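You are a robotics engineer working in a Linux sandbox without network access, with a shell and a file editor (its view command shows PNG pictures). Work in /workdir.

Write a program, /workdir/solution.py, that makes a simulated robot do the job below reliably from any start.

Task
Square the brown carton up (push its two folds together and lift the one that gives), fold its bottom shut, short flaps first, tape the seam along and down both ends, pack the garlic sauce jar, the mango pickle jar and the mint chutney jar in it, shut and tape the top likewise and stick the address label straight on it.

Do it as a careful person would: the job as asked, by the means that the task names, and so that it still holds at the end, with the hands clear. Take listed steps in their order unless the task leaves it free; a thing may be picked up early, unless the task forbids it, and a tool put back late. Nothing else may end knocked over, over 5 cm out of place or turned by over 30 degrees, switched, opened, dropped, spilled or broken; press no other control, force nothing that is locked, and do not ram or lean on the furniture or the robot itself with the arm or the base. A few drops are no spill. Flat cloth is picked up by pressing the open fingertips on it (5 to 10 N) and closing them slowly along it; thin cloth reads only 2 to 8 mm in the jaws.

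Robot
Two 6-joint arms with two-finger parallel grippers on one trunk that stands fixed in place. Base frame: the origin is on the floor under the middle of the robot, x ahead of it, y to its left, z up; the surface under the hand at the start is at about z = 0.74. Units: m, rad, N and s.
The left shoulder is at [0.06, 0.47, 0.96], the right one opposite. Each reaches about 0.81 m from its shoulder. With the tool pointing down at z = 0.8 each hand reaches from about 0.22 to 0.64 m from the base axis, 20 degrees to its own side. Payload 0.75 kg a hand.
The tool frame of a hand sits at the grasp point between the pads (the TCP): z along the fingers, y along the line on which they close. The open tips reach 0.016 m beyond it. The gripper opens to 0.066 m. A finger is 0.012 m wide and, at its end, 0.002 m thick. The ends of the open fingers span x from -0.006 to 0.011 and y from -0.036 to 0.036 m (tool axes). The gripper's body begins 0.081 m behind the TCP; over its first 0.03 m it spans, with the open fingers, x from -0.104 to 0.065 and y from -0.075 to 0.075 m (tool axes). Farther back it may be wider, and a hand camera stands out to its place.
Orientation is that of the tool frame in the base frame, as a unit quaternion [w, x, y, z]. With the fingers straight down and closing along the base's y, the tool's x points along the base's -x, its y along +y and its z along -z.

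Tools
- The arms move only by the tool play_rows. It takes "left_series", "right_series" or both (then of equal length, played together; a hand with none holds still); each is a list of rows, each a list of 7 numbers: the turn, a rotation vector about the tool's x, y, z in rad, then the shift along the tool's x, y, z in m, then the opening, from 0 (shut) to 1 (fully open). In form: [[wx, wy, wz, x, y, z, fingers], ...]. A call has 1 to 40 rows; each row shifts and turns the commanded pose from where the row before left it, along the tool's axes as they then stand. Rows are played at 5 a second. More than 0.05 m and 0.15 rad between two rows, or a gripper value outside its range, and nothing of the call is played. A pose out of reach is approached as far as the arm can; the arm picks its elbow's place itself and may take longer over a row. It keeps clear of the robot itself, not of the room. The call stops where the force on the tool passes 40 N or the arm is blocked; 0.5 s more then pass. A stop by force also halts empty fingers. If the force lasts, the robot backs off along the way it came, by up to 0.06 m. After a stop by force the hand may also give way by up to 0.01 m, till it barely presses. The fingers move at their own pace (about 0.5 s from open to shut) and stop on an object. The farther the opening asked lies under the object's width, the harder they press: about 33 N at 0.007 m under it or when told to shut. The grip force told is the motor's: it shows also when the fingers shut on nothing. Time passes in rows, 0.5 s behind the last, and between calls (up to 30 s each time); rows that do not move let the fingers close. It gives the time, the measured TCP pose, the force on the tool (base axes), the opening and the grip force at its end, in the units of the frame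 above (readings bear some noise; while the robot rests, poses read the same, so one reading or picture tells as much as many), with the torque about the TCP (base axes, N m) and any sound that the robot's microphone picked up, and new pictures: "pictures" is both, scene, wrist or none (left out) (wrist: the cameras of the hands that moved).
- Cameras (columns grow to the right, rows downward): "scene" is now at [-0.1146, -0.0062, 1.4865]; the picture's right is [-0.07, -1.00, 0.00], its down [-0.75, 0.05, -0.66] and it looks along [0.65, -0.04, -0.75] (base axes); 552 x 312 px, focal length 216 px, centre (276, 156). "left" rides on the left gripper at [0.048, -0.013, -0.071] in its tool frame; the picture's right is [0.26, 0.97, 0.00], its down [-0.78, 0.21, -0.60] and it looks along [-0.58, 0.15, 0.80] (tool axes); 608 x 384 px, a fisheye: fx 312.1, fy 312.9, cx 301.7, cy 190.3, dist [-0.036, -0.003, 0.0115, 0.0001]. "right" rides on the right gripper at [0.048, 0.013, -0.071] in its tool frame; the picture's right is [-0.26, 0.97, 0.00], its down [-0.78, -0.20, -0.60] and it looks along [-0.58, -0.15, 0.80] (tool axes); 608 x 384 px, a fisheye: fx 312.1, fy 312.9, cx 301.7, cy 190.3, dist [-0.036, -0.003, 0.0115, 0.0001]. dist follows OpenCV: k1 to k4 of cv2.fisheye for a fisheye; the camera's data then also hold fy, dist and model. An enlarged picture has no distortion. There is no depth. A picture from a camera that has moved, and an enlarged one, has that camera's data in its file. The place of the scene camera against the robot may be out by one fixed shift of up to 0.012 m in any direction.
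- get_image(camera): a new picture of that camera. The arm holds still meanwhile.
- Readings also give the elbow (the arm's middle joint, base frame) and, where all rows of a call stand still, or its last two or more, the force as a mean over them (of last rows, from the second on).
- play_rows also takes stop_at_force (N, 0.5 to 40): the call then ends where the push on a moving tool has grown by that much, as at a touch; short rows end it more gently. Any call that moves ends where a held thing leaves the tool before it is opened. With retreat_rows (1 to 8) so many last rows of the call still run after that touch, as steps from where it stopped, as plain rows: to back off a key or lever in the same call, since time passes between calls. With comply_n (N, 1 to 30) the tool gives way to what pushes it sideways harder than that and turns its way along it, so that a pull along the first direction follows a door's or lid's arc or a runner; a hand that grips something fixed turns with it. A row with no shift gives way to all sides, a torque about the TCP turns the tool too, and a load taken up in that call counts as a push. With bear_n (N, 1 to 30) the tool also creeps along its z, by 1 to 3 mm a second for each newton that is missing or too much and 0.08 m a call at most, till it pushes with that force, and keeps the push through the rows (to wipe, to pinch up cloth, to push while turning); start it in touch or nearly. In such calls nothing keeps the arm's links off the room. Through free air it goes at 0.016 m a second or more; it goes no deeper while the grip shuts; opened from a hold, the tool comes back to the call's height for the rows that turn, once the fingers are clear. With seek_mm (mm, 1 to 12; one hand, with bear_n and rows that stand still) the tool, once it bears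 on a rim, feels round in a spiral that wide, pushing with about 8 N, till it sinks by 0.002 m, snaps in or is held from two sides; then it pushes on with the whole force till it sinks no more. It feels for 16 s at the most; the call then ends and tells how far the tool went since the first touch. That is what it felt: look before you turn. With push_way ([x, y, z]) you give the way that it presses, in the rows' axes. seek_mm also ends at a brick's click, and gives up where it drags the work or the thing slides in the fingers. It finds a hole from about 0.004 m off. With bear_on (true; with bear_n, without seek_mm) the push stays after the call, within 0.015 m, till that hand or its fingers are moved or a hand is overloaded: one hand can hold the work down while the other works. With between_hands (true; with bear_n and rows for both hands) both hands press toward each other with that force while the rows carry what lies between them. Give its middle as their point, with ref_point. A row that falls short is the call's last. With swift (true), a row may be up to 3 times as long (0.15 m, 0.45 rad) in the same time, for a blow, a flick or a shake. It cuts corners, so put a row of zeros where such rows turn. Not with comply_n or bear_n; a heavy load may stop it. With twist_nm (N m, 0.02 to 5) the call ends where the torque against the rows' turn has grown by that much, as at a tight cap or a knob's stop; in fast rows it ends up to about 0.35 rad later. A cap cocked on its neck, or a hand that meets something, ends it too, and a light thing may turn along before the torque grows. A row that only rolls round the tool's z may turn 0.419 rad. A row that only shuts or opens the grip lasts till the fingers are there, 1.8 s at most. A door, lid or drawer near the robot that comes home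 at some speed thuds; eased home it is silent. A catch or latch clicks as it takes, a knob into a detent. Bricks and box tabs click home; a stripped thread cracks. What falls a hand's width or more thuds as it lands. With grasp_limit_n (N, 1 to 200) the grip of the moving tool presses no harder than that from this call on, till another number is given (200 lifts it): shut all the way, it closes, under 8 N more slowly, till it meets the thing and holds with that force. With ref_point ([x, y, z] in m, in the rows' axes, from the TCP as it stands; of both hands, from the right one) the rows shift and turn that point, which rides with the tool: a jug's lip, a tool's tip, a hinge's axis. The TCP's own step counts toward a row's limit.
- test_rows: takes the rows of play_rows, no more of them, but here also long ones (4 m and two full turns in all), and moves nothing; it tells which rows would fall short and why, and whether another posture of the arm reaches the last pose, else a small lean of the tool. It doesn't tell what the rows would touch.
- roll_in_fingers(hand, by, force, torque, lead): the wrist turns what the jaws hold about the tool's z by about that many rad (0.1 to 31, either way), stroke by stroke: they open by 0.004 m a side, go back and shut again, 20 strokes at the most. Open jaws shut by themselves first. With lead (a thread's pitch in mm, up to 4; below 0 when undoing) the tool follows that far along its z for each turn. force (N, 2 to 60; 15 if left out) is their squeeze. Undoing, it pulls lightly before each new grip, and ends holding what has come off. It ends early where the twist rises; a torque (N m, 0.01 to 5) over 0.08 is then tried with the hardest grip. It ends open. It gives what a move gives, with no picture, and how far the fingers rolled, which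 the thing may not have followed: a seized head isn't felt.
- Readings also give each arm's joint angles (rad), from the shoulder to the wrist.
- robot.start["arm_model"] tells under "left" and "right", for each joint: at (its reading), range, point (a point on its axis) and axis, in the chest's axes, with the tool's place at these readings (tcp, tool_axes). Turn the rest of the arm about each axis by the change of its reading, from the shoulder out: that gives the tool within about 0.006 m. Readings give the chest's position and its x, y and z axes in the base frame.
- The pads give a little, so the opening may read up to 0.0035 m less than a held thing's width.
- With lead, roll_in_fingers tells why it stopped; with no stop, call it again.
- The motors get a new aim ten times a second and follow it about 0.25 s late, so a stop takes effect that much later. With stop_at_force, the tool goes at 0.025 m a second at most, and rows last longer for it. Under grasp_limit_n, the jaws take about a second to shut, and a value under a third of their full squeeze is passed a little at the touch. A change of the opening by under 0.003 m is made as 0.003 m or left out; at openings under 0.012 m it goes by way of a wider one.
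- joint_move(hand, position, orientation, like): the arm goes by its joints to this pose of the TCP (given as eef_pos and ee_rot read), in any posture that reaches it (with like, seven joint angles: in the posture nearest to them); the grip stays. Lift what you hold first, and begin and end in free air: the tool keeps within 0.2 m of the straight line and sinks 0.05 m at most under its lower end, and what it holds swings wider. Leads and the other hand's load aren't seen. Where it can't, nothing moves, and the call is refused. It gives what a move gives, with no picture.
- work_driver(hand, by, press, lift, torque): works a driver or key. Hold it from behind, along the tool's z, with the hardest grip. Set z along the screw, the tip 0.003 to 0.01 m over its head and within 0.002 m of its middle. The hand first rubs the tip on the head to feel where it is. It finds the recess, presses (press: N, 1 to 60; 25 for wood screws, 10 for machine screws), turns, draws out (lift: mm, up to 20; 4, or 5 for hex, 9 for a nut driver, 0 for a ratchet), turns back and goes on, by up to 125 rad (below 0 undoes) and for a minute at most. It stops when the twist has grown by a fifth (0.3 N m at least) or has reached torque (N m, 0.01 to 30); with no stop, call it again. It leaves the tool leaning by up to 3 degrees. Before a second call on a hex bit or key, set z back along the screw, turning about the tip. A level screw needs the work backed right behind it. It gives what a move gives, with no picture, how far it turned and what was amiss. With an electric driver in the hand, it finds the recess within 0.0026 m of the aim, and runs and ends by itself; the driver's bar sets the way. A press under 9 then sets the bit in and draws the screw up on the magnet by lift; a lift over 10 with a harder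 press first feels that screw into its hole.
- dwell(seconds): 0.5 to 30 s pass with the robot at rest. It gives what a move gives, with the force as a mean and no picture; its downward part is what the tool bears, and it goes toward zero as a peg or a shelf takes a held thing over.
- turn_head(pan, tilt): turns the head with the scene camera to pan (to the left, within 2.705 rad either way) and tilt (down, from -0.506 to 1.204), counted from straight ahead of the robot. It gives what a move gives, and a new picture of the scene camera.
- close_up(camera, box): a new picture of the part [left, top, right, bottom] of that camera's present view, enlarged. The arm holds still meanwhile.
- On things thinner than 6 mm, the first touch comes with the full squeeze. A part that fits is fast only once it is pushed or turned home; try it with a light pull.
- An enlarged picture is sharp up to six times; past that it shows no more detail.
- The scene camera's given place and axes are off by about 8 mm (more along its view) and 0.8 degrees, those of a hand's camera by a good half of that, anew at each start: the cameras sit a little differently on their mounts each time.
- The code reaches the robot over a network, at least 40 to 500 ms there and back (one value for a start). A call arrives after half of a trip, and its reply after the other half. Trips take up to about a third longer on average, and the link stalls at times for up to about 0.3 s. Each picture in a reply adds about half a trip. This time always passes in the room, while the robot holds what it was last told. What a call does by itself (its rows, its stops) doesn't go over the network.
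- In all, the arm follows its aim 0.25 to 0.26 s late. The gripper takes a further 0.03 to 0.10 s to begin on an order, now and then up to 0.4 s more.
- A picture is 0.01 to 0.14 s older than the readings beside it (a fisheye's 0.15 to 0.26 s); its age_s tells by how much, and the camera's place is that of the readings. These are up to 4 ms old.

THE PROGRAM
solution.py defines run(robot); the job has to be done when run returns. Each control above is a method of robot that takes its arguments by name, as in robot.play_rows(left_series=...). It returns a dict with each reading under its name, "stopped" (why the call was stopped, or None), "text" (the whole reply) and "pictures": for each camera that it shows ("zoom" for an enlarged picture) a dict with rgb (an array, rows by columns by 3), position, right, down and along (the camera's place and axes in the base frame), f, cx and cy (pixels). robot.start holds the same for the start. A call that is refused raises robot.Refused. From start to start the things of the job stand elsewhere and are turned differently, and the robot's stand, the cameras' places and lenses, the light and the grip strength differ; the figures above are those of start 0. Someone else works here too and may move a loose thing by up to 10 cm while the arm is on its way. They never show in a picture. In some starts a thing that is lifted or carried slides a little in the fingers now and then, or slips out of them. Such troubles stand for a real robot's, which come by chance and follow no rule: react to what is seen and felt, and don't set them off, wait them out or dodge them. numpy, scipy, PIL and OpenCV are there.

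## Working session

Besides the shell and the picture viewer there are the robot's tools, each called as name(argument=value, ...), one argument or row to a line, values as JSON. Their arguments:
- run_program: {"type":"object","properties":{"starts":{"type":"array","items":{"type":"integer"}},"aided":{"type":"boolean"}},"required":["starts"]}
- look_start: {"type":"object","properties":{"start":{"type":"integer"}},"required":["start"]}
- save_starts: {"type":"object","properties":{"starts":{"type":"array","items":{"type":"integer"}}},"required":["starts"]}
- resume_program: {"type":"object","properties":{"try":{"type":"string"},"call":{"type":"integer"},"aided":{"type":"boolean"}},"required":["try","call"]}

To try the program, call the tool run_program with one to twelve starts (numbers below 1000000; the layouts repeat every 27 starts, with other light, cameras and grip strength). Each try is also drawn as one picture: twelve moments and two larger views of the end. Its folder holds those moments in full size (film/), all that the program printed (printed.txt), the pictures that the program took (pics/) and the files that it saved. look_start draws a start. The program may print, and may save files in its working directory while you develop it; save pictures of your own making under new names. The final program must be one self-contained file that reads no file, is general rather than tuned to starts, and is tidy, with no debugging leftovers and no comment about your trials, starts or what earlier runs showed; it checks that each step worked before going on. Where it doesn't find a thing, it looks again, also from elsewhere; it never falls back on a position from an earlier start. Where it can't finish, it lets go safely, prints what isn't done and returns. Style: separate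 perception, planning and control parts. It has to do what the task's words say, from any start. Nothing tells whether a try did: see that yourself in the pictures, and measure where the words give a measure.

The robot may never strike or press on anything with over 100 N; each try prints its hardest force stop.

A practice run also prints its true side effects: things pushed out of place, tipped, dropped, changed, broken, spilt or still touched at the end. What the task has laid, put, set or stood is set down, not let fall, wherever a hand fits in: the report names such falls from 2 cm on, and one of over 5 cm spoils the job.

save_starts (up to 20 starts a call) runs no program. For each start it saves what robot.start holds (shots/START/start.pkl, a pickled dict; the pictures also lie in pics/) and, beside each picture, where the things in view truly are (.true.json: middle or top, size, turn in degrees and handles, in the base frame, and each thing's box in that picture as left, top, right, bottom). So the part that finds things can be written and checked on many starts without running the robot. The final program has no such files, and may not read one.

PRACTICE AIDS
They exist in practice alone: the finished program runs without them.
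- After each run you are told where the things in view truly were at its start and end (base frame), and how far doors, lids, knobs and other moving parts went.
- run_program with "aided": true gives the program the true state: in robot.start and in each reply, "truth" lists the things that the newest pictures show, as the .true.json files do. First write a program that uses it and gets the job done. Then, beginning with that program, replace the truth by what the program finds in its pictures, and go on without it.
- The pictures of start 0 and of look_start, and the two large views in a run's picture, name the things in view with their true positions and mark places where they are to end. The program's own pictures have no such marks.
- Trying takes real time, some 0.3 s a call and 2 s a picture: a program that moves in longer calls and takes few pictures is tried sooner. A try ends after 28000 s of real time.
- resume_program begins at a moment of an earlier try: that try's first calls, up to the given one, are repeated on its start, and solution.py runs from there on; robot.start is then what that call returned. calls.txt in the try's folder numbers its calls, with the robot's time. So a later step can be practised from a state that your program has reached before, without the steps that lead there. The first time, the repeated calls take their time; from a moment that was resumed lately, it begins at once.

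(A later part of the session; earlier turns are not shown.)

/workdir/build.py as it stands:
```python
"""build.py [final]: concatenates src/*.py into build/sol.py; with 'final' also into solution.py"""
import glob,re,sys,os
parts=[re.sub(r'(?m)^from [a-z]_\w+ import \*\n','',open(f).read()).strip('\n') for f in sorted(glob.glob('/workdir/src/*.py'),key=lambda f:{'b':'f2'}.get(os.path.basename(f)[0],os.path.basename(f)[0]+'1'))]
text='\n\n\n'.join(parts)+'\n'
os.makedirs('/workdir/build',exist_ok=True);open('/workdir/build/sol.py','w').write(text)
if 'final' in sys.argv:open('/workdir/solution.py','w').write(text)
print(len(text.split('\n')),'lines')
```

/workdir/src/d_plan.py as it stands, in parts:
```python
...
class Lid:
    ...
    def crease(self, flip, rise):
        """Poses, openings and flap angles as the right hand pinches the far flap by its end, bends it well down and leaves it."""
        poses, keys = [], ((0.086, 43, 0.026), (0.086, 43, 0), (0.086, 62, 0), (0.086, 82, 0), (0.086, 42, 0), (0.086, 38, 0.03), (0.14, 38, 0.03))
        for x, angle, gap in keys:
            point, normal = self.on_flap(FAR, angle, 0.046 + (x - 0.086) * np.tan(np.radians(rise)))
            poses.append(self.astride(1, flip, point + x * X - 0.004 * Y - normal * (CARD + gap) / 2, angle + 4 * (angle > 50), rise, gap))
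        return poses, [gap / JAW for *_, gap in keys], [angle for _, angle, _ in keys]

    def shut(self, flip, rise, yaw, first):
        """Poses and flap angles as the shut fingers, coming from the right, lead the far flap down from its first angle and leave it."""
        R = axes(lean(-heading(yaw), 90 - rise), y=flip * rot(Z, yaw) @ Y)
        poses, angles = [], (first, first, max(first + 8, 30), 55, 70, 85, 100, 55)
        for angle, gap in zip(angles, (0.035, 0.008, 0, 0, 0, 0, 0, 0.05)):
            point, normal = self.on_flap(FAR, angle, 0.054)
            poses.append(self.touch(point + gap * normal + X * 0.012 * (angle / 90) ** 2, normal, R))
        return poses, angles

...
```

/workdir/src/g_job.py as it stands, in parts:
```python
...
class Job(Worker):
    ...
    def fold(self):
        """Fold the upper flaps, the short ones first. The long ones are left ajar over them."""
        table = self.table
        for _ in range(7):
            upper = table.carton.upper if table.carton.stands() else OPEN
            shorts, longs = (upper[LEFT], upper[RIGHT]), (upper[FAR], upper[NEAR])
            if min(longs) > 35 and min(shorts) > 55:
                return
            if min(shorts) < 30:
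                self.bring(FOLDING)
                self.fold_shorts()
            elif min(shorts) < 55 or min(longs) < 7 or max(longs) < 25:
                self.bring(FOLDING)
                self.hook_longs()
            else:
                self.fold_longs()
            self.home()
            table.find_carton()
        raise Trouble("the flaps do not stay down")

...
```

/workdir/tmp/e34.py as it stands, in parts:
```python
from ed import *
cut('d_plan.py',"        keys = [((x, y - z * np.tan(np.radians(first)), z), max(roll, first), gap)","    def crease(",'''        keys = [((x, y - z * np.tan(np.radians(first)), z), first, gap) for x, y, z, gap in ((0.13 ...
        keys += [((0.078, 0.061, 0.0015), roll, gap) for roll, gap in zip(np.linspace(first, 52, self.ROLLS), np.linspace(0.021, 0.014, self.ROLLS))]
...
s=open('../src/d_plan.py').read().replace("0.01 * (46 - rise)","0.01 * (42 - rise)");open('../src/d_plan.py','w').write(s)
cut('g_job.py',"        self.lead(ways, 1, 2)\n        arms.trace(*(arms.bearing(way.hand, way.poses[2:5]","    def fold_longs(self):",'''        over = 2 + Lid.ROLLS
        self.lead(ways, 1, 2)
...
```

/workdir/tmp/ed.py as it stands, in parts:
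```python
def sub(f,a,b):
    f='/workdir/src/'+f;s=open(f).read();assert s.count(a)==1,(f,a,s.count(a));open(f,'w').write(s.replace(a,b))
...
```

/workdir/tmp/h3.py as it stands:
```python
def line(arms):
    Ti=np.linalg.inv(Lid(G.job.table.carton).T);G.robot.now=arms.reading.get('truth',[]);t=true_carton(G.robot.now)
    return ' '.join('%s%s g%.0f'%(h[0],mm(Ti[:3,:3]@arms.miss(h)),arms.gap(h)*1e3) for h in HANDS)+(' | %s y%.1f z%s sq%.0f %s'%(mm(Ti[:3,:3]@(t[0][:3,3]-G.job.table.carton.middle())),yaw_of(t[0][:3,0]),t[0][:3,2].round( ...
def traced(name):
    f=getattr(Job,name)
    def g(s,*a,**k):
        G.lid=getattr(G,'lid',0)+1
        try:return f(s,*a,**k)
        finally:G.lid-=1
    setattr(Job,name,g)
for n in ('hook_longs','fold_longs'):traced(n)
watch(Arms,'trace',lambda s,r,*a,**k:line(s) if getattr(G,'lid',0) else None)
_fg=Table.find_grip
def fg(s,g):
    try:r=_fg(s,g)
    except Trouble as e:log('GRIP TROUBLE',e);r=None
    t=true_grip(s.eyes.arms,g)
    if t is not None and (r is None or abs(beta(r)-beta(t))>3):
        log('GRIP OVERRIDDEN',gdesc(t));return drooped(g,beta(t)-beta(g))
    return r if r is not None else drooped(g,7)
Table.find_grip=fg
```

```bash
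cd /workdir; ls runs/090*; sed -n 1,40p runs/090*/log.txt | cut -c1-260; cat wrap.py | head -150
```

```text
calls.txt
film
film.png
log.txt
pics
printed.txt
replies.pkl
solution.py
st
 142   266 == folding the bottom shut
 142   266 > bring FOLDING
 142   266 > hook_longs
 142   266   > start l:(-1,36):0.94 r:(1,42,20):1.00
 148   277   trace l(-1 -2 -0) g32 r(2 1 6) g33 | (-0 -1 0) y-91.4 z[ 0. -0. -1.] sq88 lb46 rb45 
 149   281   STOPPED stopped in row 16 (right hand): the held thing left the tool; the commanded pose is now the measured one
 152   284   trace l(1 6 19) g13 r(-0 4 15) g14 | (-1 -2 0) y-92.1 z[ 0.  0. -1.] sq88 bb32 bt-1 lb81 rb88 
 153   286   trace l(3 4 19) g13 r(1 0 5) g26 | (-0 -5 0) y-92.9 z[ 0.  0. -1.] sq87 bb31 bt-3 lb80 rb88 
 154   287   grasp right carton gap 0.0044 miss (1 -1 5) 
 155   290   trace l(0 -0 1) g36 r(1 -0 6) g3 | (-0 -6 5) y-88.1 z[ 0.03  0.03 -1.  ] sq87 bb39 bt-2 lb82 rb88 
 156   293   trace l(-1 -1 1) g36 r(2 0 4) g2 | (-0 -2 5) y-89.6 z[ 0.03  0.03 -1.  ] sq87 bb40 bt-1 lb83 rb88 
 158   296   trace l(-1 -1 0) g36 r(1 -1 2) g30 | (-2 2 0) y-89.8 z[-0. -0. -1.] sq87 bb33 lb81 rb88 
 160   301 find_carton (380 -53 861) y-89.5 sq93 stands up[36, 86, -3, 84] lo[0, 0, 0, 0] | TRUE (379 -52 861) y-89.9 z[-0.   -0.01 -1.  ] sq87 bb33 lb81 rb88 
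 160   301 > bring FOLDING
 160   301 > hook_longs
 160   301   > start l:(-1,36):0.94 r:(1,42,20):1.00
 163   309   trace l(1 -0 2) g32 r(1 -0 -0) g33 | (-0 -1 0) y-89.8 z[-0. -0. -1.] sq87 bb33 lb81 rb88 
 164   313   trace l(1 5 19) g13 r(0 5 15) g13 | (0 10 0) y-89.9 z[-0.  0. -1.] sq87 bb43 bt7 lb84 rb88 
 165   315   trace l(2 4 20) g13 r(1 1 1) g27 | (1 8 0) y-90.9 z[-0. -0. -1.] sq88 bb43 bt4 lb84 rb88 
 166   316   grasp right carton gap 0.0024 miss (3 -1 3) 
 167   319   trace l(0 -2 1) g36 r(1 3 3) g2 | (1 6 0) y-89.9 z[-0.  0. -1.] sq88 bb43 bt2 lb84 rb88 
 168   323   trace l(-2 -1 1) g36 r(0 2 3) g2 | (0 5 0) y-90.1 z[ 0.  0. -1.] sq87 bb42 lb83 rb88 
 170   326   trace l(-2 -1 1) g36 r(-1 0 -1) g30 | (0 5 0) y-90.1 z[ 0.  0. -1.] sq87 bb35 lb81 rb88 
 172   330 find_carton (387 -53 861) y-89.7 sq93 stands up[38, 86, -3, 82] lo[0, 0, 0, 0] | TRUE (385 -53 861) y-90.1 z[ 0. -0. -1.] sq87 bb35 rb88 
 172   330 > bring FOLDING
 172   330 > hook_longs
 172   330   > start l:(-1,36):0.94 r:(1,42,20):1.00
 175   338   trace l(-1 -1 -0) g33 r(-0 0 1) g32 | (-0 -1 0) y-90.1 z[ 0.  0. -1.] sq87 bb35 lb81 rb88 
 176   343   trace l(-0 7 19) g14 r(-1 6 15) g13 | (2 12 -0) y-90.5 z[-0.  0. -1.] sq88 bb44 bt9 lb84 rb88 
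 177   345   trace l(0 7 20) g14 r(-0 1 1) g28 | (2 10 0) y-91.1 z[-0.  0. -1.] sq88 bb43 bt8 lb84 rb88 
 178   346   grasp right carton gap 0.0024 miss (3 -0 4) 
 179   349   trace l(-0 -0 -0) g36 r(-0 3 5) g2 | (2 7 1) y-90.1 z[-0.01 -0.   -1.  ] sq88 bb44 bt4 lb84 rb88 
 180   352   trace l(-1 -0 0) g36 r(-1 2 4) g2 | (2 7 0) y-90.0 z[ 0.  0. -1.] sq87 bb43 lb83 rb88 
 182   355   trace l(-1 -1 -0) g36 r(-1 -1 -0) g30 | (2 7 0) y-90.0 z[ 0.  0. -1.] sq87 bb36 lb82 rb88 
 184   360 find_carton (394 -55 861) y-89.4 sq93 stands up[39, 88, -3, 82] lo[0, 0, 0, 0] | TRUE (393 -55 861) y-90.0 z[ 0. -0. -1.] sq87 bb36 rb88 
 184   360 > bring FOLDING
 184   360 > hook_longs
 184   360   > start l:(-1,36):0.94 r:(1,42,20):1.00
 187   368   trace l(-0 -0 2) g33 r(1 0 1) g32 | (-0 -1 0) y-90.0 z[ 0.  0. -1.] sq87 bb36 lb82 rb88 
 188   372   trace l(-1 7 19) g13 r(-1 6 15) g14 | (1 11 -0) y-90.4 z[-0. -0. -1.] sq87 bb44 bt8 lb84 rb88 
"""Development wrapper round build/sol.py: logs, saves states (st/CALL.pkl), resumes (cfg.json), records replies for replay."""
import sys,json,pickle,time,os,traceback,functools
sys.path.insert(0,os.environ.get('SOL','/workdir/build'))
import sol
from sol import *
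np.set_printoptions(precision=4,suppress=True,linewidth=190)
class G:robot=None;job=None;step=0;depth=0;out=None;save=True
def log(*a):
    r=G.robot;line='%4d %5.0f '%(r.n,r.t)+'  '*G.depth+' '.join(map(str,a))
    if G.out is None:G.out=open('log.txt','a')
    G.out.write(line+'\n');G.out.flush()
class Proxy:
    def __init__(s,robot,n=0):
        s.r=robot;s.start=robot.start;s.Refused=robot.Refused;s.n=n;s.t=0;s.truth={};s.now=[];s.note(robot.start);s.rec=None
        if G.save:s.rec=open('replies.pkl','wb');s.record('start',{},robot.start)
    def record(s,name,kw,r):
        if s.rec:pickle.dump((s.n,name,kw,r if isinstance(r,str) else {**r,'pictures':{k:{a:b for a,b in v.items() if a!='rgb'} for k,v in (r.get('pictures') or {}).items()}}),s.rec);s.rec.flush()
    def note(s,r):
        s.t=r.get('time_s',s.t)
        if r.get('truth'):s.now=r['truth'];s.truth.update({t['name']:t for t in s.now})
    def __getattr__(s,name):
        def call(**kw):
            if s.t>getattr(G,'limit',1e9):raise Stop
            s.n+=1
            try:r=getattr(s.r,name)(**kw)
            except s.Refused as e:log('REFUSED',name,str(e)[:200]);s.record(name,kw,str(e));raise
            s.note(r);s.record(name,kw,r)
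            if r.get('stopped'):log('STOPPED',r['stopped'][:200])
            h=[x for x in re.findall(r'heard: (.*)',r.get('text','')) if x!='rip']
            if h:log('heard',*h)
            return r
        return call
class Pk(pickle.Pickler):
    def persistent_id(s,o):
        if isinstance(o,Proxy):return 'robot'
        if isinstance(o,np.ndarray) and o.size>50000:return ('a',o.shape)
class Gone:pass
class Un(pickle.Unpickler):
    def find_class(s,m,n):
        try:return super().find_class(m,n)
        except AttributeError:return Gone
    def persistent_load(s,p):return G.robot if p=='robot' else np.zeros(p[1],np.uint8)
def save():
    if G.save:
        os.makedirs('st',exist_ok=True)
        with open('st/%d.pkl'%G.robot.n,'wb') as f:Pk(f).dump((G.job,G.step,G.robot.n,G.robot.truth))
def true_carton(truth):
    L={t['name'][13:]:t for t in truth if t['name'].startswith('brown carton') and 'inside' not in t['name']}
    sq=[t['now'] if n!='back wall' else 180-t['now'] for n,t in L.items() if n in('left wall','right wall','back wall')]
    if not sq:return None
    th=np.radians(sq[0]);e=np.array([np.cos(th),-np.sin(th),0])*0.07
    mid={'':np.array([0,0.0018,0])-e,'front':np.array([0,0.0018,0])-e,'back':e-[0,0.0018,0],'left':np.array([-0.1068,0,0]),'right':np.array([0.1068,0,0])}
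    M=[];P=[]
    for n,t in L.items():
        w=n.split()
        if not w or w[1]=='wall':M.append(mid[w[0] if w else '']);P.append(t['centre'])
        else:M.append(mid[w[0]]+Z*0.0505*(1 if w[1]=='top' else -1));P.append(t['pivot'])
    M=np.array(M);P=np.array(P);U,S,V=np.linalg.svd((P-P.mean(0)).T@(M-M.mean(0)));R=U@np.diag([1,1,np.linalg.det(U@V)])@V
    return pose(P.mean(0)-R@M.mean(0),R),sq[0],{''.join(w[0] for w in n.split()[:2]):round(t['now']) for n,t in L.items() if 'flap' in n and abs(t['now'])>1}
def mm(v):return '('+' '.join('%.0f'%(x*1e3) for x in v)+')'
def desc(c):return '%s y%.1f sq%.0f %s up%s lo%s'%(mm(c.middle()),c.yaw(),c.square,'stands' if c.stands() else 'lies',[int(round(a)) for a in c.upper],[int(round(a)) for a in c.lower])
def truth_line():
    t=true_carton(G.robot.now)
    return '' if t is None else '| TRUE %s y%.1f z%s sq%.0f %s'%(mm(t[0][:3,3]),yaw_of(t[0][:3,0]),t[0][:3,2].round(2),t[1],' '.join('%s%d'%kv for kv in sorted(t[2].items())))
def thing(name):
    t=[t for t in G.robot.now if t['name']==name]
    return '| TRUE %s y%.1f tilt%g'%(mm(t[0]['centre']),t[0]['yaw'],t[0]['tilt']) if t else ''
def short(a):
    if isinstance(a,Way):return '%s:%s:%.2f'%(a.hand[0],re.sub(r'np\.\w+|\s','',str(a.note))[:40] if not isinstance(a.note,(np.ndarray,Tube)) else '',a.merit)
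    if isinstance(a,Carton):return desc(a)
    if isinstance(a,Station):return [k for k,v in vars(sol).items() if v is a][0]
    if isinstance(a,np.ndarray):return mm(a[:3,3]) if a.shape==(4,4) else mm(a) if a.shape==(3,) else '.'
    if isinstance(a,(list,tuple)):return '['+' '.join(short(x) for x in a[:4])+']'
    if isinstance(a,(float,np.floating)):return '%.4g'%a
    return str(a) if isinstance(a,(str,int,bool,np.bool_,type(None))) else '.'
def watch(cls,name,after=None,enter=False,saves=False):
    if not hasattr(cls,name):return
    f=getattr(cls,name)
    @functools.wraps(f)
    def g(s,*a,**k):
        if enter:log('>',name,*map(short,a));G.depth+=1
        t0=time.process_time()
        try:r=f(s,*a,**k)
        finally:G.depth-=enter
        dt=time.process_time()-t0
        if after:
            x=after(s,r,*a,**k)
            if x is not None:log(name,x,'[%.0fs]'%dt if dt>3 else '')
        if saves:save()
        return r
    setattr(cls,name,g)
for n in 'bring carry fold_shorts hook_longs fold_longs take_jar stand_jar take_gun lay_gun peel_label recover give_up start move_gun_aside withdraw'.split():watch(Job,n,enter=True)
watch(Table,'find_carton',lambda s,r,*a,**k:desc(s.carton)+' '+truth_line(),saves=True)
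watch(Table,'carton_is_still',lambda s,r:None if r else 'NO '+truth_line())
watch(Table,'find_jar',lambda s,r,name,hand=None:'%s %s %s moved %.1f %s'%(name,hand,mm(s.jars[name]),r*1e3,thing(name)))
watch(Table,'find_gun',lambda s,r,hand=None:'%s %s y%.1f moved %.1f %s'%(hand,mm(s.gun[:3,3]),yaw_of(s.gun[:3,0]),r*1e3,thing('red tape gun')))
watch(Table,'find_label',lambda s,r,hand=None:'%s %s y%.1f moved %.1f %s'%(hand,mm(s.label[:3,3]),yaw_of(s.label[:3,0]),r*1e3,thing('address label')))
watch(Table,'confirm_label',lambda s,r,place:'%s y%.1f %s'%(mm(place[:3,3]),yaw_of(place[:3,0]),thing('address label')))
watch(Station,'place',lambda s,r,*a:short(r))
watch(Calibration,'add',lambda s,r,name,*a:None if r else name+' not found')
watch(Job,'look_round',lambda s,r:'zero L%s R%s looks %d'%(*(np.degrees(s.arms.arm[h].zero).round(1) for h in HANDS),len(s.eyes.calibration.looks)))
watch(Job,'touch_folds',lambda s,r,tube,sq:'slack %s right z %.1f miss %.1f'%(mm(tube.slack),(s.arms.spot('right',tube.TIPS['right'])[2]-TABLE)*1e3,s.arms.miss('right')[2]*1e3))
watch(Job,'lift_fold',lambda s,r,*a:'%s below %.4f'%(r,s.below_fold))
def beta(r):return np.degrees(np.arctan2(r[0,2],-r[2,2]))
def true_grip(arms,near):
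    T=arms.pose('right');TG=true_gun(G.robot.now,T@np.linalg.inv(near));return None if TG is None else np.linalg.inv(TG)@T
def gdesc(g):return 'none' if g is None else '%s beta %.1f roller-in-hand %s'%(mm(g[:3,3]),beta(g),mm(apply(np.linalg.inv(g),ROLLER)))
def roller_line(ro):
    G.robot.now=ro.arms.reading.get('truth',[]);TG=true_gun(G.robot.now,ro.arms.pose('right')@np.linalg.inv(ro.grip));tc=true_carton(G.robot.now)
    s='felt %s gap %.4f'%(mm(np.linalg.inv(ro.lid.T)[:3,:3]@ro.felt),ro.arms.gap('right'))
    if TG is None or tc is None:return s
    R=tc[0][:3,:3]*np.sign(np.diag(tc[0][:3,:3].T@ro.lid.T[:3,:3]));p=R.T@(apply(TG,ROLLER)-tc[0][:3,3])-HALF[2]*Z
    return s+' TRUE roller %s axis %s carton %s y%.1f'%(mm(p),(R.T@TG[:3,2]).round(2),mm(tc[0][:3,3]),yaw_of(R[:,0]))
watch(Table,'find_grip',lambda s,r,g:gdesc(r)+' | TRUE '+gdesc(true_grip(s.eyes.arms,r)))
watch(Roller,'roll',lambda s,r,key,times=1,feel=1:'(%.0f %.0f) x%g rips %d %s'%(key[0]*1e3,key[1]*1e3,times,r,roller_line(s)))
watch(Job,'lay_strip',lambda s,r:r,enter=True)
watch(Table,'find_tape',lambda s,r:'%s %s'%(r[0].astype(int),r[1].astype(int)))
watch(Table,'jar_stands',lambda s,r,foot,hand:"%s %s %s"%(r,mm(foot),min((thing(n) for n in LIDS if thing(n)),key=lambda t:np.abs(np.array(re.findall(r"-?\d+",t)[:2],float)-foot[:2]*1e3).sum(),default="")))
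watch(Arms,'grasp',lambda s,r,hand,name,*a,**k:'%s %s gap %.4f miss %s'%(hand,name,s.gap(hand),mm(s.miss(hand))))
watch(Arms,'settle',lambda s,r,hand,*a,**k:None if r or (np.linalg.norm(s.miss(hand))<0.003 and 'along' not in k) else '%s FAILED miss %s'%(hand,mm(s.miss(hand))))
class Stop(BaseException):pass
_attempt=Job.attempt
def attempt(s,name,step,*a,**k):
    i=G.order=getattr(G,'order',-1)+1
    if i<G.step:return True
    if i>=G.until:raise Stop
    G.step=i;log('==',name);save();ok=_attempt(s,name,step,*a,**k);G.times.append('%d:%.0f'%(i,G.robot.t));return ok
Job.attempt=attempt
def _print(*a):
    log('PRINT',*a);print('[%d]'%G.robot.n,*[str(x)[:110] for x in a]);G.most=getattr(G,'most',99)-1
    if G.most<0:raise Stop
sol.print=_print
def run(robot,cfg=None):
    cfg=cfg or json.load(open('/workdir/cfg.json'));G.until=cfg.get('until',99);G.times=[];G.robot=Proxy(robot);print(time.strftime('%H:%M:%S'),end=' ')
    p=robot.start.get('pictures',{}).get('zoom')
    G.most=cfg.get('troubles',5);G.limit=cfg.get('limit',1500)
    if 'resumes' in cfg:
        for c in cfg['resumes']:
            d,n=c['at'];d='/workdir/runs/'+d
            with open(d+'/replies.pkl','rb') as f:
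                while True:
                    rec=pickle.load(f)
                    if rec[0]==n:break
            if abs(float([l for l in open(d+'/calls.txt') if l.split()[0]==str(n)][0].split()[1])-robot.start['time_s'])<0.06 and (p is None or np.allclose(np.r_[rec[3]['pictures']['zoom']['along'],rec[3]['pictures']['zoom']['f']],np.r_[p['along'],p['f']])):cfg={**c,'resume':'%s/st/%d.pkl'%(d,n)};G.until=cfg.get('until',99);break
        else:raise SystemError('no state')
    if cfg.get('hook'):exec(open(cfg['hook']).read(),globals())
    try:
        if cfg.get('resume'):
            G.job,G.step,G.robot.n,G.robot.truth=Un(open(cfg['resume'],'rb')).load();G.step=cfg.get('step',G.step)
            if cfg.get('first'):exec(cfg['first'],{**globals(),'job':G.job})
```

```bash
cd /workdir/tmp; cat ed.py; cat > e1.py <<'E'
from ed import *
sub('g_job.py',"elif min(shorts) < 55 or min(longs) < 7 or max(longs) < 25:","elif min(shorts) < 55 or max(longs) < 27:")
sub('d_plan.py',"(first, first, max(first + 8, 30), 55, 70, 85, 100, 55)","(first, *np.linspace(first, 100, 6), 55)")
sub('d_plan.py',"(0.086, 62, 0), (0.086, 82, 0)","(0.086, 64, 0), (0.086, 86, 0)")
E
python3 e1.py; cd ..; python3 build.py; cat > cfg.json <<'E'
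{"hook":"/workdir/tmp/h3.py","troubles":0,"limit":370,"until":3,"resume":"/workdir/runs/089_start253/st/142.pkl"}
E
cat solution.py
```

```text
def sub(f,a,b):
    f='/workdir/src/'+f;s=open(f).read();assert s.count(a)==1,(f,a,s.count(a));open(f,'w').write(s.replace(a,b))
def cut(f,a,b,new):
    f='/workdir/src/'+f;s=open(f).read();assert s.count(a)==1,(f,a,s.count(a));i=s.index(a);j=s.index(b,i) if b else len(s);open(f,'w').write(s[:i]+new+s[j:])
2696 lines
import sys
sys.path.insert(0, '/workdir')
from wrap import run
```

resume_program(
  try="089_start253",
  call=142,
  aided=true,
)

```text
start 253: the program ran to its end; ended at 370 s after 47 calls; force stops 0; side effects: none; picture: runs/091_start253/film.png
truly, at the start (base frame, m): brown carton middle [0.439, -0.092, 0.742], turned -77.0 degrees; garlic sauce jar middle [0.337, 0.386, 0.782], turned -93.0 degrees; brown carton inside top [0.395, -0.103, 0.813], turned -77.0 degrees; mango pickle jar middle [0.334, 0.306, 0.782], turned -93.0 degrees; mint chutney jar middle [0.33, 0.226, 0.782], turned -93.0 degrees; address label middle [0.504, 0.174, 0.815], turned -104.0 degrees; preserves board middle [0.334, 0.306, 0.744], turned -93.0 degrees; brown carton left bottom flap middle [0.35, -0.077, 0.748], turned to 0.0 degrees (shut 90.0, open 0.0); brown carton front bottom flap middle [0.355, -0.112, 0.742], turned to 0.0 degrees (shut 90.0, open 0.0); brown carton left wall middle [0.431, -0.058, 0.748], turned to 2.0 degrees (shut 90.0, open 0.0); label feeder middle [0.536, 0.166, 0.777], turned -104.0 degrees; brown carton left top flap middle [0.511, -0.039, 0.748], turned to 0.0 degrees (shut 90.0, open 0.0); brown carton back bottom flap middle [0.387, -0.248, 0.751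], turned to 0.0 degrees (shut 90.0, open 0.0); brown carton front top flap middle [0.523, -0.072, 0.742], turned to 0.0 degrees (shut 90.0, open 0.0); brown carton back wall middle [0.471, -0.228, 0.751], turned to 178.0 degrees (shut 90.0, open 0.0); red napkin middle [0.578, 0.477, 0.755], its own corners [[0.609, 0.51, 0.741], [0.659, 0.46, 0.741], [0.622, 0.399, 0.741], [0.486, 0.552, 0.741]], 32% lying open
truly, at the end (base frame, m): brown carton middle [0.311, 0.074, 0.861], turned -136.0 degrees; garlic sauce jar middle [0.337, 0.386, 0.782], turned -93.0 degrees; brown carton inside top [0.361, 0.023, 0.906], turned -136.0 degrees; mango pickle jar middle [0.334, 0.306, 0.782], turned -93.0 degrees; mint chutney jar middle [0.33, 0.226, 0.782], turned -93.0 degrees; address label middle [0.504, 0.174, 0.815], turned -104.0 degrees; brown carton right bottom flap middle [0.309, -0.029, 0.909], turned to 88.0 degrees (shut 90.0, open 0.0); brown carton right wall middle [0.283, -0.054, 0.861], turned to 87.8 degrees (shut 90.0, open 0.0); brown carton back bottom flap middle [0.393, -0.017, 0.941], turned to 36.3 degrees (shut 90.0, open 0.0); brown carton left bottom flap middle [0.409, 0.072, 0.913], turned to 82.3 degrees (shut 90.0, open 0.0); brown carton left wall middle [0.435, 0.096, 0.861], turned to 87.8 degrees (shut 90.0, open 0.0); brown carton back wall middle [0.407, -0.032, 0.861], turned to 92.2 degrees (shut 90.0, open 0.0); brown carton front bottom flap middle [0.311, 0.074, 0.948], turned to 0.6 degrees (shut 90.0, open 0.0); brown carton right top flap middle [0.283, -0.053, 0.779], turned to -0.0 degrees (shut 90.0, open 0.0); brown carton back top flap middle [0.407, -0.032, 0.775], turned to 0.1 degrees (shut 90.0, open 0.0); brown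 carton left top flap middle [0.435, 0.096, 0.779], turned to 0.0 degrees (shut 90.0, open 0.0)
truly, parts that move: brown carton left bottom flap turns from 90 (shut) to 0 (open) degrees: 0 at the start, 0 to 86.5 on the way, 82.3 at the end; brown carton front bottom flap turns from 90 (shut) to 0 (open) degrees: 0 at the start, -2.5 to 7.5 on the way, 0.6 at the end; brown carton left wall turns from 90 (shut) to 0 (open) degrees: 2 at the start, 2 to 88.4 on the way, 87.8 at the end; brown carton left top flap turns from 90 (shut) to 0 (open) degrees: 0 at the start, 0 to 0 on the way, 0 at the end; brown carton back bottom flap turns from 90 (shut) to 0 (open) degrees: 0 at the start, -0.3 to 47.4 on the way, 36.3 at the end; brown carton front top flap turns from 90 (shut) to 0 (open) degrees: 0 at the start, -1.2 to 1.5 on the way, -1.2 at the end; brown carton back wall turns from 90 (shut) to 0 (open) degrees: 178 at the start, 91.6 to 178 on the way, 92.2 at the end; brown carton right bottom flap turns from 90 (shut) to 0 (open) degrees: 44.6 at the start, 44.6 to 88.4 on the way, 88 at the end
10:56:13 steps cpu 10 11:00:18
```

```bash
cd /workdir; cut -c1-230 runs/091*/log.txt
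```

```text
 142   266 == folding the bottom shut
 142   266 > bring FOLDING
 142   266   place [(375 -60 861) y-106.0 sq92 stands up[4, 47, -3, 47] lo[0, 0, 0, 0] 0.4891] [3s]
 142   266   > carry (375 -60 861) y-106.0 sq92 stands up[4, 47, -3, 47] lo[0, 0, 0, 0]
 142   266     > start r:(10,0,1,0.0):1.00
 149   279     grasp right carton gap 0.0024 miss (0 1 1) 
 155   287     find_carton (377 -63 861) y-106.4 sq92 stands up[2, 46, -2, 51] lo[0, 0, 0, 0] | TRUE (379 -62 861) y-106.8 z[-0.  0. -1.] sq88 fb-1 rb45 
 155   287 > hook_longs
 155   287   > start l:(-1,36):0.94 r:(-1,36,20):0.94
 160   299   trace l(-1 -1 -1) g33 r(2 1 -1) g33 | (-1 1 0) y-106.9 z[ 0.  0. -1.] sq88 fb-1 lb45 rb45 
 161   303   trace l(-1 3 19) g12 r(-1 4 17) g14 | (-2 1 0) y-106.0 z[ 0. -0. -1.] sq87 bb34 fb-1 lb83 rb88 
 162   305   trace l(-1 3 21) g14 r(2 3 1) g27 | (-1 -2 0) y-106.2 z[ 0. -0. -1.] sq87 bb29 bt-1 fb-1 lb79 rb88 
 163   306   grasp right carton gap 0.0037 miss (2 -4 1) 
 164   309   trace l(0 -2 0) g36 r(3 1 0) g3 | (-1 -7 3) y-104.5 z[ 0.01  0.01 -1.  ] sq87 bb39 bt-1 fb-1 lb82 rb88 
 165   313   trace l(0 -3 -0) g36 r(2 5 -0) g2 | (-3 0 3) y-105.9 z[ 0.02  0.01 -1.  ] sq87 bb41 bt-1 fb-1 lb83 rb88 
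 167   316   trace l(-0 -3 1) g36 r(1 1 -1) g30 | (-4 3 0) y-106.2 z[-0.  0. -1.] sq87 bb34 fb-1 lb81 rb88 
 169   320 find_carton (379 -61 861) y-105.7 sq92 stands up[36, 76, -3, 84] lo[0, 0, 0, 0] | TRUE (381 -60 861) y-106.2 z[-0.  0. -1.] sq87 bb34 fb-1 rb88 
 169   320 > fold_longs
 169   320   > start l:(1,45,30):0.97 r:(1,35,15):0.99
 175   335   trace l(16 -22 5) g0 r(6 23 17) g0 | (6 11 -0) y-108.3 z[-0.   -0.01 -1.  ] sq88 bb35 fb8 ft-1 lb82 rb88 
 176   337   trace l(2 -1 -2) g0 r(0 0 2) g0 | (-2 -35 2) y-111.0 z[-0.03  0.   -1.  ] sq88 bb34 ft-1 lb81 rb88 
 178   341   find_carton (353 20 861) y-135.2 sq91 stands up[33, 81, 0, 83] lo[0, 0, 0, 0] | TRUE (357 20 860) y-135.2 z[-0.  0. -1.] sq88 bb33 lb81 rb88 
 178   341   > bring FOLDING
 178   341   > hook_longs
 178   341     > start l:(-1,42):1.00 r:(1,42,20):0.78
 183   356     trace l(1 -1 -1) g33 r(0 1 2) g33 | (-4 3 0) y-135.2 z[ 0. -0. -1.] sq88 bb33 lb81 rb88 
 184   360     trace l(-3 2 16) g14 r(-3 -0 14) g13 | (-4 9 0) y-135.3 z[ 0. -0. -1.] sq88 bb47 bt5 lb86 rb88 
 185   362     trace l(-3 1 17) g14 r(-1 2 2) g27 | (-4 6 0) y-136.0 z[ 0. -0. -1.] sq88 bb46 bt3 lb86 rb88 
 186   363     grasp right carton gap 0.0024 miss (3 -2 5) 
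 187   366     trace l(2 -1 -1) g36 r(-1 3 5) g2 | (-4 4 0) y-136.0 z[ 0.  0. -1.] sq88 bb44 lb84 rb88 
 188   369     trace l(2 -2 -0) g36 r(-1 2 5) g2 | (-5 3 1) y-135.6 z[ 0.  0. -1.] sq88 bb43 lb84 rb88 
 189   370 stop
```

```bash
cd /workdir; sed -n 155,222p src/d_plan.py; sed -n 604,745p src/d_plan.py; cat tmp/m2.py
```

```text
# ======================================================================
# Planning: the hands' ways
# ======================================================================

class Way:
    """A joint path for one hand and how good it is: 1 with room and ease to spare, under 0 if it cannot be taken."""

    def __init__(self, hand, poses, path, opening, load, merit, note):
        self.hand, self.poses, self.path, self.merit, self.note = hand, poses, path, merit, note
        self.grips = list(np.broadcast_to(opening, len(poses)))
        self.balls = [arm_balls(hand, q, g, load) for q, g in zip(path, self.grips)]


def find_ways(hand, choices, opening, blocks, work=None, load=None, tight=None):
    """Ways for (poses, cost, note) choices, the best first.

    For each pose, work holds blocks that only fingers and load may touch, and tight holds blocks that the fingers pass closely."""
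    ways = []
    for poses, cost, note in choices:
        for path in joint_paths(hand, poses):
            merit = min(min(ease(hand, q) for q in path) / 0.25, 1.0)
            if merit < 0:
                continue
            way = Way(hand, poses, path, opening, load, merit, note)
            gaps = [room_gap(np.vstack(way.balls), blocks)] + [own_gap(hand, b) for b in way.balls]
            for i, balls in enumerate(way.balls):
                gaps.append(0.01 + room_gap(balls[FINGERS:FINGERS + len(HAND_BALLS)], [TABLE_TOP] + (work[i] if work else [])))
                gaps.append(3 * room_gap(balls[:FINGERS], tight[i] if tight else []))
            way.merit = min(merit, min(gaps) / 0.03)
            if way.merit > 0:
                way.merit -= cost
                ways.append(way)
    return best_first(ways)


def best_first(ways):
    return sorted(ways, key=lambda w: -w.merit)


def best_way(ways, what):
    if not ways:
        raise Trouble(f"no hand finds a way to {what}")
    return ways[0]


def best_pair(choices, most=12):
    """Of pairs of lists of left and right ways, the best two ways that keep the arms apart when they are taken in step."""
    best = None
    for a, b in itertools.chain(*(itertools.product(lefts[:most], rights[:most]) for lefts, rights in choices)):
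        merit = min(a.merit, b.merit) + 0.2 * max(a.merit, b.merit)
        if best is None or merit > best[0]:
            gap = min(ball_gap(p, q) for p, q in zip(a.balls, b.balls))
            merit += min(gap / 0.03 - 1, 0)
            if gap > 0 and (best is None or merit > best[0]):
                best = (merit, a, b)
    if best is None:
        raise Trouble("the hands find no way round the carton")
    return best[1:]


def way_beside(ways, balls):
    """The best of these ways that keeps clear of the other arm's balls."""
    for way in ways:
        way.merit += min(ball_gap(np.vstack(way.balls), balls) / 0.03 - 1, 0)
    ways = [way for way in best_first(ways) if ball_gap(np.vstack(way.balls), balls) > 0.005]
    if not ways:
        raise Trouble("the hands are in each other's way")
    return ways[0]
# ======================================================================
# Planning: where to put the carton
# ======================================================================

def merit_of(*plans):
    """The least merit among the ways that these plans give; -1 if one of them gives none."""
    least = 1.0
    for plan in plans:
        try:
            least = min(least, min((way.merit for way in plan()), default=-1.0))
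        except Trouble:
            least = -1.0
        if least < 0:
            break
    return least


def places_round(carton, wish, roll, blocks, edge, overhang):
    """Resting states of the carton round a wished place (x, y, yaw), each with its cost; those with room, the cheapest first."""
    found, shape = [], carton.placed((0, 0), 0, roll)
    for turn in (0, -7, 7, -14, 14, -22, 22):
        state = shape.but(K=turned(shape.K, rot(Z, wish[2] + turn), np.zeros(3)))
        block = state.block()
        skin = apply(block.T, SKIN * block.half)
        skin = skin[skin[:, 2] < TABLE + 0.02]
        for dx, dy in itertools.product(np.arange(-0.045, 0.091, 0.015), np.arange(-0.135, 0.076, 0.015)):
            middle = np.array([wish[0] + dx, wish[1] + dy, 0])
            if skin[:, 0].min() + middle[0] > edge - overhang:
                room = min(b.distance(skin + middle).min() for b in blocks)
                if room > 0.01:
                    found.append((2 * np.hypot(dx, dy) + 0.005 * abs(turn) + 5 * max(0.025 - room, 0), state.but(K=shifted(state.K, middle))))
    return sorted(found, key=lambda place: place[0])


def best_place(places, merit, enough, most=40):
    """The first of these places that has enough merit, else the best of those tried; and its merit. Places next to poor ones are passed over."""
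    tried, best = [], (-1.0, 0.0, None)
    for cost, carton in places:
        if any(value < enough - 0.15 and apart(carton.K, other.K)[0] < 0.02 and apart(carton.K, other.K)[1] < 0.15 for value, _, other in tried):
            continue
        tried.append((merit(carton), cost, carton))
        best = max(tried, key=lambda t: min(t[0], enough) - 0.2 * t[1] - (t[0] <= 0))
        if tried[-1][0] >= enough or len(tried) >= (most if best[0] > 0.5 * enough else 3 * most):
            break
    return best[2], best[0]


def path_merit(path, blocks):
    """1 if the carton passes these blocks with room to spare, under 0 if it comes against them."""
    needed = min(path[0].room(blocks) - 0.003, 0.003)
    return min((min(carton.room(blocks) for carton in path[1:]) - needed) / 0.007, 1.0)


def plan_move(carton, goal, blocks):
    """The ways of the hands that bring the carton to a goal: sliding it, or rolling it up on to its far end."""
    path = carton.path_to(goal, 0 if carton.stands() or carton.flat() else -90)
    merit = path_merit(path, blocks)
    if merit <= 0:
        raise Trouble("something is in the carton's way")
    if carton.flat():
        ways = plan_sliding(path, blocks)
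    else:
        flaps, asides = ((8 + NEAR, 8 + FAR), (0.0, 0.04, 0.08)) if carton.stands() else ((4 + NEAR,), (0.0,))
        ways = [best_way(plan_pinch(path, flaps, asides, blocks), "move the carton")]
    for way in ways:
        way.merit = min(way.merit, merit)
    return ways


class Station:
    """Where a kind of work on the carton goes well (x, y, yaw), the plans that it takes, and how far the carton may jut over the table's edge."""

    def __init__(self, wish, plans, enough, overhang, upright=True):
        self.wish, self.plans, self.enough, self.overhang, self.upright = wish, plans, enough, overhang, upright

    def merit(self, carton, blocks, edge=0.0):
        """How well the work can be done on the carton where it is."""
        if carton.stands() != self.upright or carton.corners()[..., 0].min() < edge - self.overhang - 0.012:
            return -1.0
        carton = carton.but(square=90.0) if self.upright else carton
        return merit_of(*(functools.partial(plan, carton, blocks) for plan in self.plans))

    def place(self, carton, blocks, edge):
        """The state to bring the carton to, and its merit."""
        roll = 0 if carton.stands() else -90 if carton.flat() else 180

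        def merit(goal):
            work = self.merit(goal.upright(), blocks)
            return work if work <= 0 else min(work, 2 * merit_of(lambda: plan_move(carton, goal, blocks)))

        return best_place(places_round(carton, self.wish, roll, blocks, edge, self.overhang), merit, self.enough)


def plan_raising(carton, blocks):
    """A way for standing the carton up after it has been squared where it lies."""
    tube = carton.but(square=86.0, K=shifted(carton.K, 0.015 * carton.K[:3, 0])).rested()
    return plan_pinch(tube.path_to(tube.placed(FOLDING.wish, FOLDING.wish[2], 180), -90), (4 + NEAR,), (0.0,), blocks[:1])[:1]


SQUARING = Station((0.455, -0.11, -77), (plan_squaring, plan_raising), 0.3, 0.0, upright=False)
FOLDING = Station((0.375, -0.06, -92), (plan_shorts, plan_hooks, plan_longs), 0.24, -0.005)
TAPING = Station((0.385, -0.135, -43), [lambda carton, blocks, plan=plan, droop=droop: plan(carton, drooped(GUN_GRIP, droop), blocks)
                                       for plan, droop in ((plan_stroke, 14), (plan_stroke, 0), (plan_taping, 7))], 0.45, 0.055)
PACKING = Station((0.41, -0.18, -75), (plan_packing,), 0.5, 0.01)


def plan_turning(carton, blocks, edge):
    """The state to lay the carton on its side in, so that it can then be stood on its other end."""
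    def merit(goal):
        path, upright = carton.path_to(goal, -90), goal.placed(PACKING.wish, PACKING.wish[2], 180)
        room = path_merit(path, blocks)
        return room if room <= 0 else min(room, merit_of(lambda: plan_roll(path, blocks), lambda: plan_move(goal, upright, blocks[:1])))

    goal, value = best_place(places_round(carton, (0.43, -0.14, -60), -90, blocks, edge, 0.02), merit, 0.25, 10)
    if value <= 0:
        raise Trouble("there is no room to turn the carton over")
    return goal


def plan_views(hand, mount, target, blocks, other, count=8):
    """Postures, as unlike each other as can be, in which a hand's camera looks at a target; in an order that is quick to pass."""
    rng, found = np.random.default_rng(1), []
    for _ in range(5000):
        look = rot(Z, rng.uniform(0, 360)) @ lean(X, rng.uniform(0, 55))
        along = unit(look + rng.normal(size=3) * 0.1)
        camera = pose(target - look * rng.uniform(0.24, 0.36), rot(along, rng.uniform(0, 360)) @ axes(along, x=X + 0.01 * Y))
        for q in postures(hand, camera @ np.linalg.inv(mount)):
            if ease(hand, q) > 0.15:
                balls = arm_balls(hand, q, 1.0)
                if min(room_gap(balls, blocks), own_gap(hand, balls), ball_gap(balls, other)) > 0.06:
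                    found.append(q)
        if len(found) >= 150:
            break
    if len(found) < count:
        raise Trouble(f"the {hand} hand finds no room to look at the carton")
    found, picked = np.array(found), [0]
    while len(picked) < count:
        picked.append(np.linalg.norm((found[:, None] - found[picked]) * [3, 3, 2, 1, 1.5, 0.6], axis=2).min(axis=1).argmax())
    views, left = [postures(hand, HOME[hand])[0]], list(found[picked])
    while left:
        views.append(left.pop(int(np.argmin([np.abs(q - views[-1]).sum() for q in left]))))
    return views[1:]
import sys;sys.path.insert(0,'/workdir')
from wrap import *
for lower in (OPEN,SHUT):
  for x,y,yaw in ((0.375,-0.06,-92),(0.42,-0.06,-92),(0.375,-0.09,-85),(0.375,-0.03,-99),(0.375,-0.06,-99),(0.42,-0.06,-99),(0.375,-0.12,-92)):
    c=Carton(np.eye(4),lower=lower,upper=(0,50,0,50)).placed((x,y),yaw)
    o=[]
    for p,cc in ((plan_shorts,c),(plan_hooks,c),(plan_longs,c.but(upper=(38,85,0,85)))):
        try:w=p(cc,CLUTTER);o.append([short(k) for k in w])
        except Trouble as e:o.append('no')
    print(lower[0],x,y,yaw,o)
```

```bash
cd /workdir; cat src/b_control.py
```

```text
from a_geometry import *

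# ======================================================================
# Control
# ======================================================================

ROW_SHIFT, ROW_TURN, ROWS_PER_CALL = 0.049, 0.147, 40


def read_pose(reading, hand):
    w, x, y, z = reading[hand + "_ee_rot"]
    return pose(reading[hand + "_eef_pos"], Rotation.from_quat([x, y, z, w]).as_matrix())


class Arm:
    """What one arm has been told, where it is meant to be, its joints' zero errors and the state of their friction."""

    def __init__(self, hand):
        self.hand = hand
        self.command = None
        self.aim = None
        self.way = np.zeros(6)
        self.trim = np.zeros(6)
        self.zero = np.zeros(6)
        self.opening = 1.0
        self.hold(None)

    def hold(self, name, load=None, burden=None):
        """Note what the hand holds, the balls that fill it, and its weight with the spot where that acts."""
        self.holds, self.load, self.burden = name, load, burden

    def command_for(self, q):
        """The pose to command so that the joints come to rest at q."""
        self.way = np.clip(self.way + (q - self.aim) / 0.002, -1, 1)
        self.aim = q
        sag, band = joint_lag(self.hand, q)
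        if self.burden:
            weight, spot = self.burden
            sag -= weight * jacobian(self.hand, q, spot)[2] / JOINT_STIFFNESS
        wanted = q - self.zero - sag + self.way * band - self.trim
        return forward(self.hand, np.clip(wanted, JOINT_LOW + 0.005, JOINT_HIGH - 0.005))


class Arms:
    """Moves both arms along joint paths and makes up for their sag and friction."""

    def __init__(self, robot):
        self.robot = robot
        self.reading = robot.start
        self.arm = {h: Arm(h) for h in HANDS}
        self.heard = []
        for h in HANDS:
            self.arm[h].opening = min(1.0, self.gap(h) / JAW)
            self.anchor(h)

    # ---- readings

    def take(self, reply):
        if "left_eef_pos" in reply:
            self.reading = reply
        for sounds in re.findall(r"heard: (.*)", reply["text"]):
            self.heard += sounds.split(", ")
        return reply

    def read_joints(self, hand):
        return np.array(self.reading[hand + "_joint angles"])[[0, 1, 3, 4, 5, 6]]

    def joints(self, hand):
        return self.read_joints(hand) + self.arm[hand].zero

    def pose(self, hand):
        return forward(hand, self.joints(hand))

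    def set_zero(self, hand, zero):
        arm = self.arm[hand]
        arm.aim, arm.zero = arm.aim + zero - arm.zero, zero

    def spot(self, hand, spot):
        return apply(self.pose(hand), spot)

    def aim(self, hand):
        return forward(hand, self.arm[hand].aim)

    def miss(self, hand):
        """From where the tool is meant to be to where it is."""
        return self.pose(hand)[:3, 3] - self.aim(hand)[:3, 3]

    def held(self):
        return [arm.holds for arm in self.arm.values()]

    def gap(self, hand):
        return self.reading[hand + "_finger_gap"]

    # ---- motion

    def anchor(self, hand):
        """Make the arm's commanded pose known again by sending it to where it is."""
        arm, T, q = self.arm[hand], read_pose(self.reading, hand), self.read_joints(hand)
        x, y, z, w = Rotation.from_matrix(T[:3, :3]).as_quat()
        try:
            self.take(self.robot.joint_move(hand=hand, position=T[:3, 3].tolist(), orientation=[w, x, y, z], like=np.insert(q, 2, 0.0).tolist()))
        except self.robot.Refused:
            pass
        arm.command, arm.aim, arm.way = T, self.joints(hand), np.zeros(6)

    def play(self, paths, **options):
        """Play lists of (joint angles, opening), one for each moving hand."""
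        rows, steps_of_rows = {h: [] for h in paths}, []
        for i in range(max(map(len, paths.values()))):
            steps = {h: path[min(i, len(path) - 1)] for h, path in paths.items()}
            goals = {h: self.arm[h].command_for(q) for h, (q, _) in steps.items()}
            spans = [apart(self.arm[h].command, T) for h, T in goals.items()]
            parts = int(max(max(d / ROW_SHIFT, a / ROW_TURN) for d, a in spans)) + 1
            steps_of_rows += [i] * parts
            for h, goal in goals.items():
                arm = self.arm[h]
                arm.opening = float(np.clip(steps[h][1], 0, 1))
                for k in range(parts):
                    T = blend(arm.command, goal, 1 / (parts - k))
                    D = np.linalg.inv(arm.command) @ T
                    rows[h].append([*rot_log(D[:3, :3]).tolist(), *D[:3, 3].tolist(), arm.opening])
                    arm.command = T
        for i in range(0, len(steps_of_rows), ROWS_PER_CALL):
            series = {h + "_series": r[i:i + ROWS_PER_CALL] for h, r in rows.items()}
            reply = self.take(self.robot.play_rows(**series, **options))
            if reply["stopped"] or "out of reach" in reply["text"]:
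                row = self._judge_stop(reply["stopped"] or "a pose was out of reach", paths)
                step = steps_of_rows[min(i + row, len(steps_of_rows) - 1)]
                return self.play({h: path[min(step, len(path) - 1):] for h, path in paths.items()}, **options)

    def _judge_stop(self, reason, hands):
        """The row to go on from, if it is only that something has left fingers which were not meant to hold it."""
        for h in hands:
            self.anchor(h)
        row = re.search(r"row (\d+)", reason)
        if not row or "left the tool" not in reason:
            raise Halted(reason.split(";")[0])
        for h in hands:
            if self.arm[h].holds and OTHER[h] + " hand" not in reason:
                lost = self.arm[h].holds
                self.arm[h].hold(None)
                raise Slipped(f"the {lost} has slipped out of the {h} hand")
        return int(row[1])

    def solve(self, hand, poses):
        """The joint path through these poses from the arm's present aim."""
        q, path = self.arm[hand].aim, []
        for T in poses:
            q = inverse(hand, drawn_in(hand, T), q)
            if not within_limits(q, 0.0):
                raise Trouble(f"the {hand} hand cannot reach {T[:3, 3].round(3)}")
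            path.append(q)
        return path

    def bearing(self, hand, poses, forces, spot=(0, 0, TIP)):
        """The poses to lead the soft arm through so that a spot of the tool, stopped at the poses given, presses with these forces."""
        forces = np.broadcast_to(forces, (len(poses), 3))
        return [forward(hand, q + force @ jacobian(hand, q, spot)[:3] / JOINT_STIFFNESS) for q, force in zip(self.solve(hand, poses), forces)]

    def follow(self, left=None, right=None, grips=None, **options):
        """Lead the hands through lists of poses, a row for each; grips holds an opening or a list of them."""
        paths = {}
        for h, poses in zip(HANDS, (left, right)):
            grip = (grips or {}).get(h)
            if poses is None and grip is None:
                continue
            qs = self.solve(h, poses) if poses is not None else [self.arm[h].aim]
            grip = self.arm[h].opening if grip is None else grip
            paths[h] = list(zip(qs, np.broadcast_to(grip, len(qs))))
        self.play(paths, **options)

    def move(self, left=None, right=None, speed=0.2, grips=None, **options):
        """Move the hands along straight lines, so that they arrive together."""
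        goals = {h: [T] for h, T in zip(HANDS, (left, right)) if T is not None}
        self.trace(**goals, speed=speed, grips=grips, **options)

    def trace(self, left=None, right=None, speed=0.2, grips=None, **options):
        """Lead the hands through lists of poses of equal length, on straight lines between them; grips may hold such lists too."""
        ways = {h: [self.aim(h)] + list(poses) for h, poses in zip(HANDS, (left, right)) if poses is not None}
        lines, marks = {h: [] for h in ways}, [0]
        for i in range(len(next(iter(ways.values()))) - 1):
            spans = [apart(w[i], w[i + 1]) for w in ways.values()]
            n = int(max(max(d * 5 / speed, a / 0.13) for d, a in spans)) + 1
            for h, w in ways.items():
                lines[h] += [blend(w[i], w[i + 1], (k + 1) / n) for k in range(n)]
            marks.append(marks[-1] + n)
        grips = {h: g if np.isscalar(g) else np.interp(np.arange(marks[-1]) + 1, marks, [self.arm[h].opening, *g])
                 for h, g in (grips or {}).items()}
        self.follow(**lines, grips=grips, **options)

    def swing(self, left=None, right=None, grips=None):
        """Move the arms by their joints, through lists of joint angles."""
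        paths = {}
        for h, stops in zip(HANDS, (left, right)):
            if stops is None:
                continue
            q, path = self.arm[h].aim, []
            self.arm[h].trim = np.zeros(6)
            for goal in stops:
                samples = [forward(h, q + (goal - q) * t) for t in np.linspace(0, 1, 11)]
                pace = max(max(d / 0.04, a / 0.13) for d, a in map(apart, samples, samples[1:])) * 10
                n = int(max(pace, np.abs(goal - q).max() / 0.2)) + 1
                path += [q + (goal - q) * (i + 1) / n for i in range(n)]
                q = goal
            paths[h] = [(q, (grips or {}).get(h, self.arm[h].opening)) for q in path]
        self.play(paths)

    def grip(self, left=None, right=None, **options):
        wanted = {h: g for h, g in zip(HANDS, (left, right)) if g is not None}
        self.play({h: [(self.arm[h].aim, g)] for h, g in wanted.items()}, **options)

    def settle(self, hand, back=0.01 * Z, within=0.0015, along=None, tries=4):
        """Bring a hand in free air to its aim: learn what it misses by, draw back and come again."""
        arm, goal = self.arm[hand], self.aim(hand)
        for _ in range(tries):
            miss = self.miss(hand)
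            if (np.linalg.norm(miss) if along is None else abs(miss @ along)) < within:
                return True
            arm.trim += 0.7 * (self.joints(hand) - arm.aim)
            self.follow(**{hand: [shifted(goal, back * k) for k in (1, 0.4, 0)]})
        return False

    def grasp(self, hand, name, least, most, load=None, burden=None):
        """Shut the fingers on a thing whose width lies between these bounds."""
        opening = self.arm[hand].opening
        self.grip(**{hand: 0.0})
        if not least <= self.gap(hand) <= most:
            self.grip(**{hand: opening})
            raise Trouble(f"the {hand} hand has missed the {name}")
        self.arm[hand].hold(name, load, burden)

    def release(self, hand, opening):
        self.arm[hand].hold(None)
        self.grip(**{hand: opening})

    def dwell(self, seconds):
        self.take(self.robot.dwell(seconds=seconds))

    def rest(self, *hands):
        """Let hands stay where they are, held by their joints' friction and pressing on nothing."""
        for h in hands:
            self.arm[h].aim, self.arm[h].way = self.joints(h), np.zeros(6)
        self.play({h: [(self.arm[h].aim, self.arm[h].opening)] for h in hands})
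```

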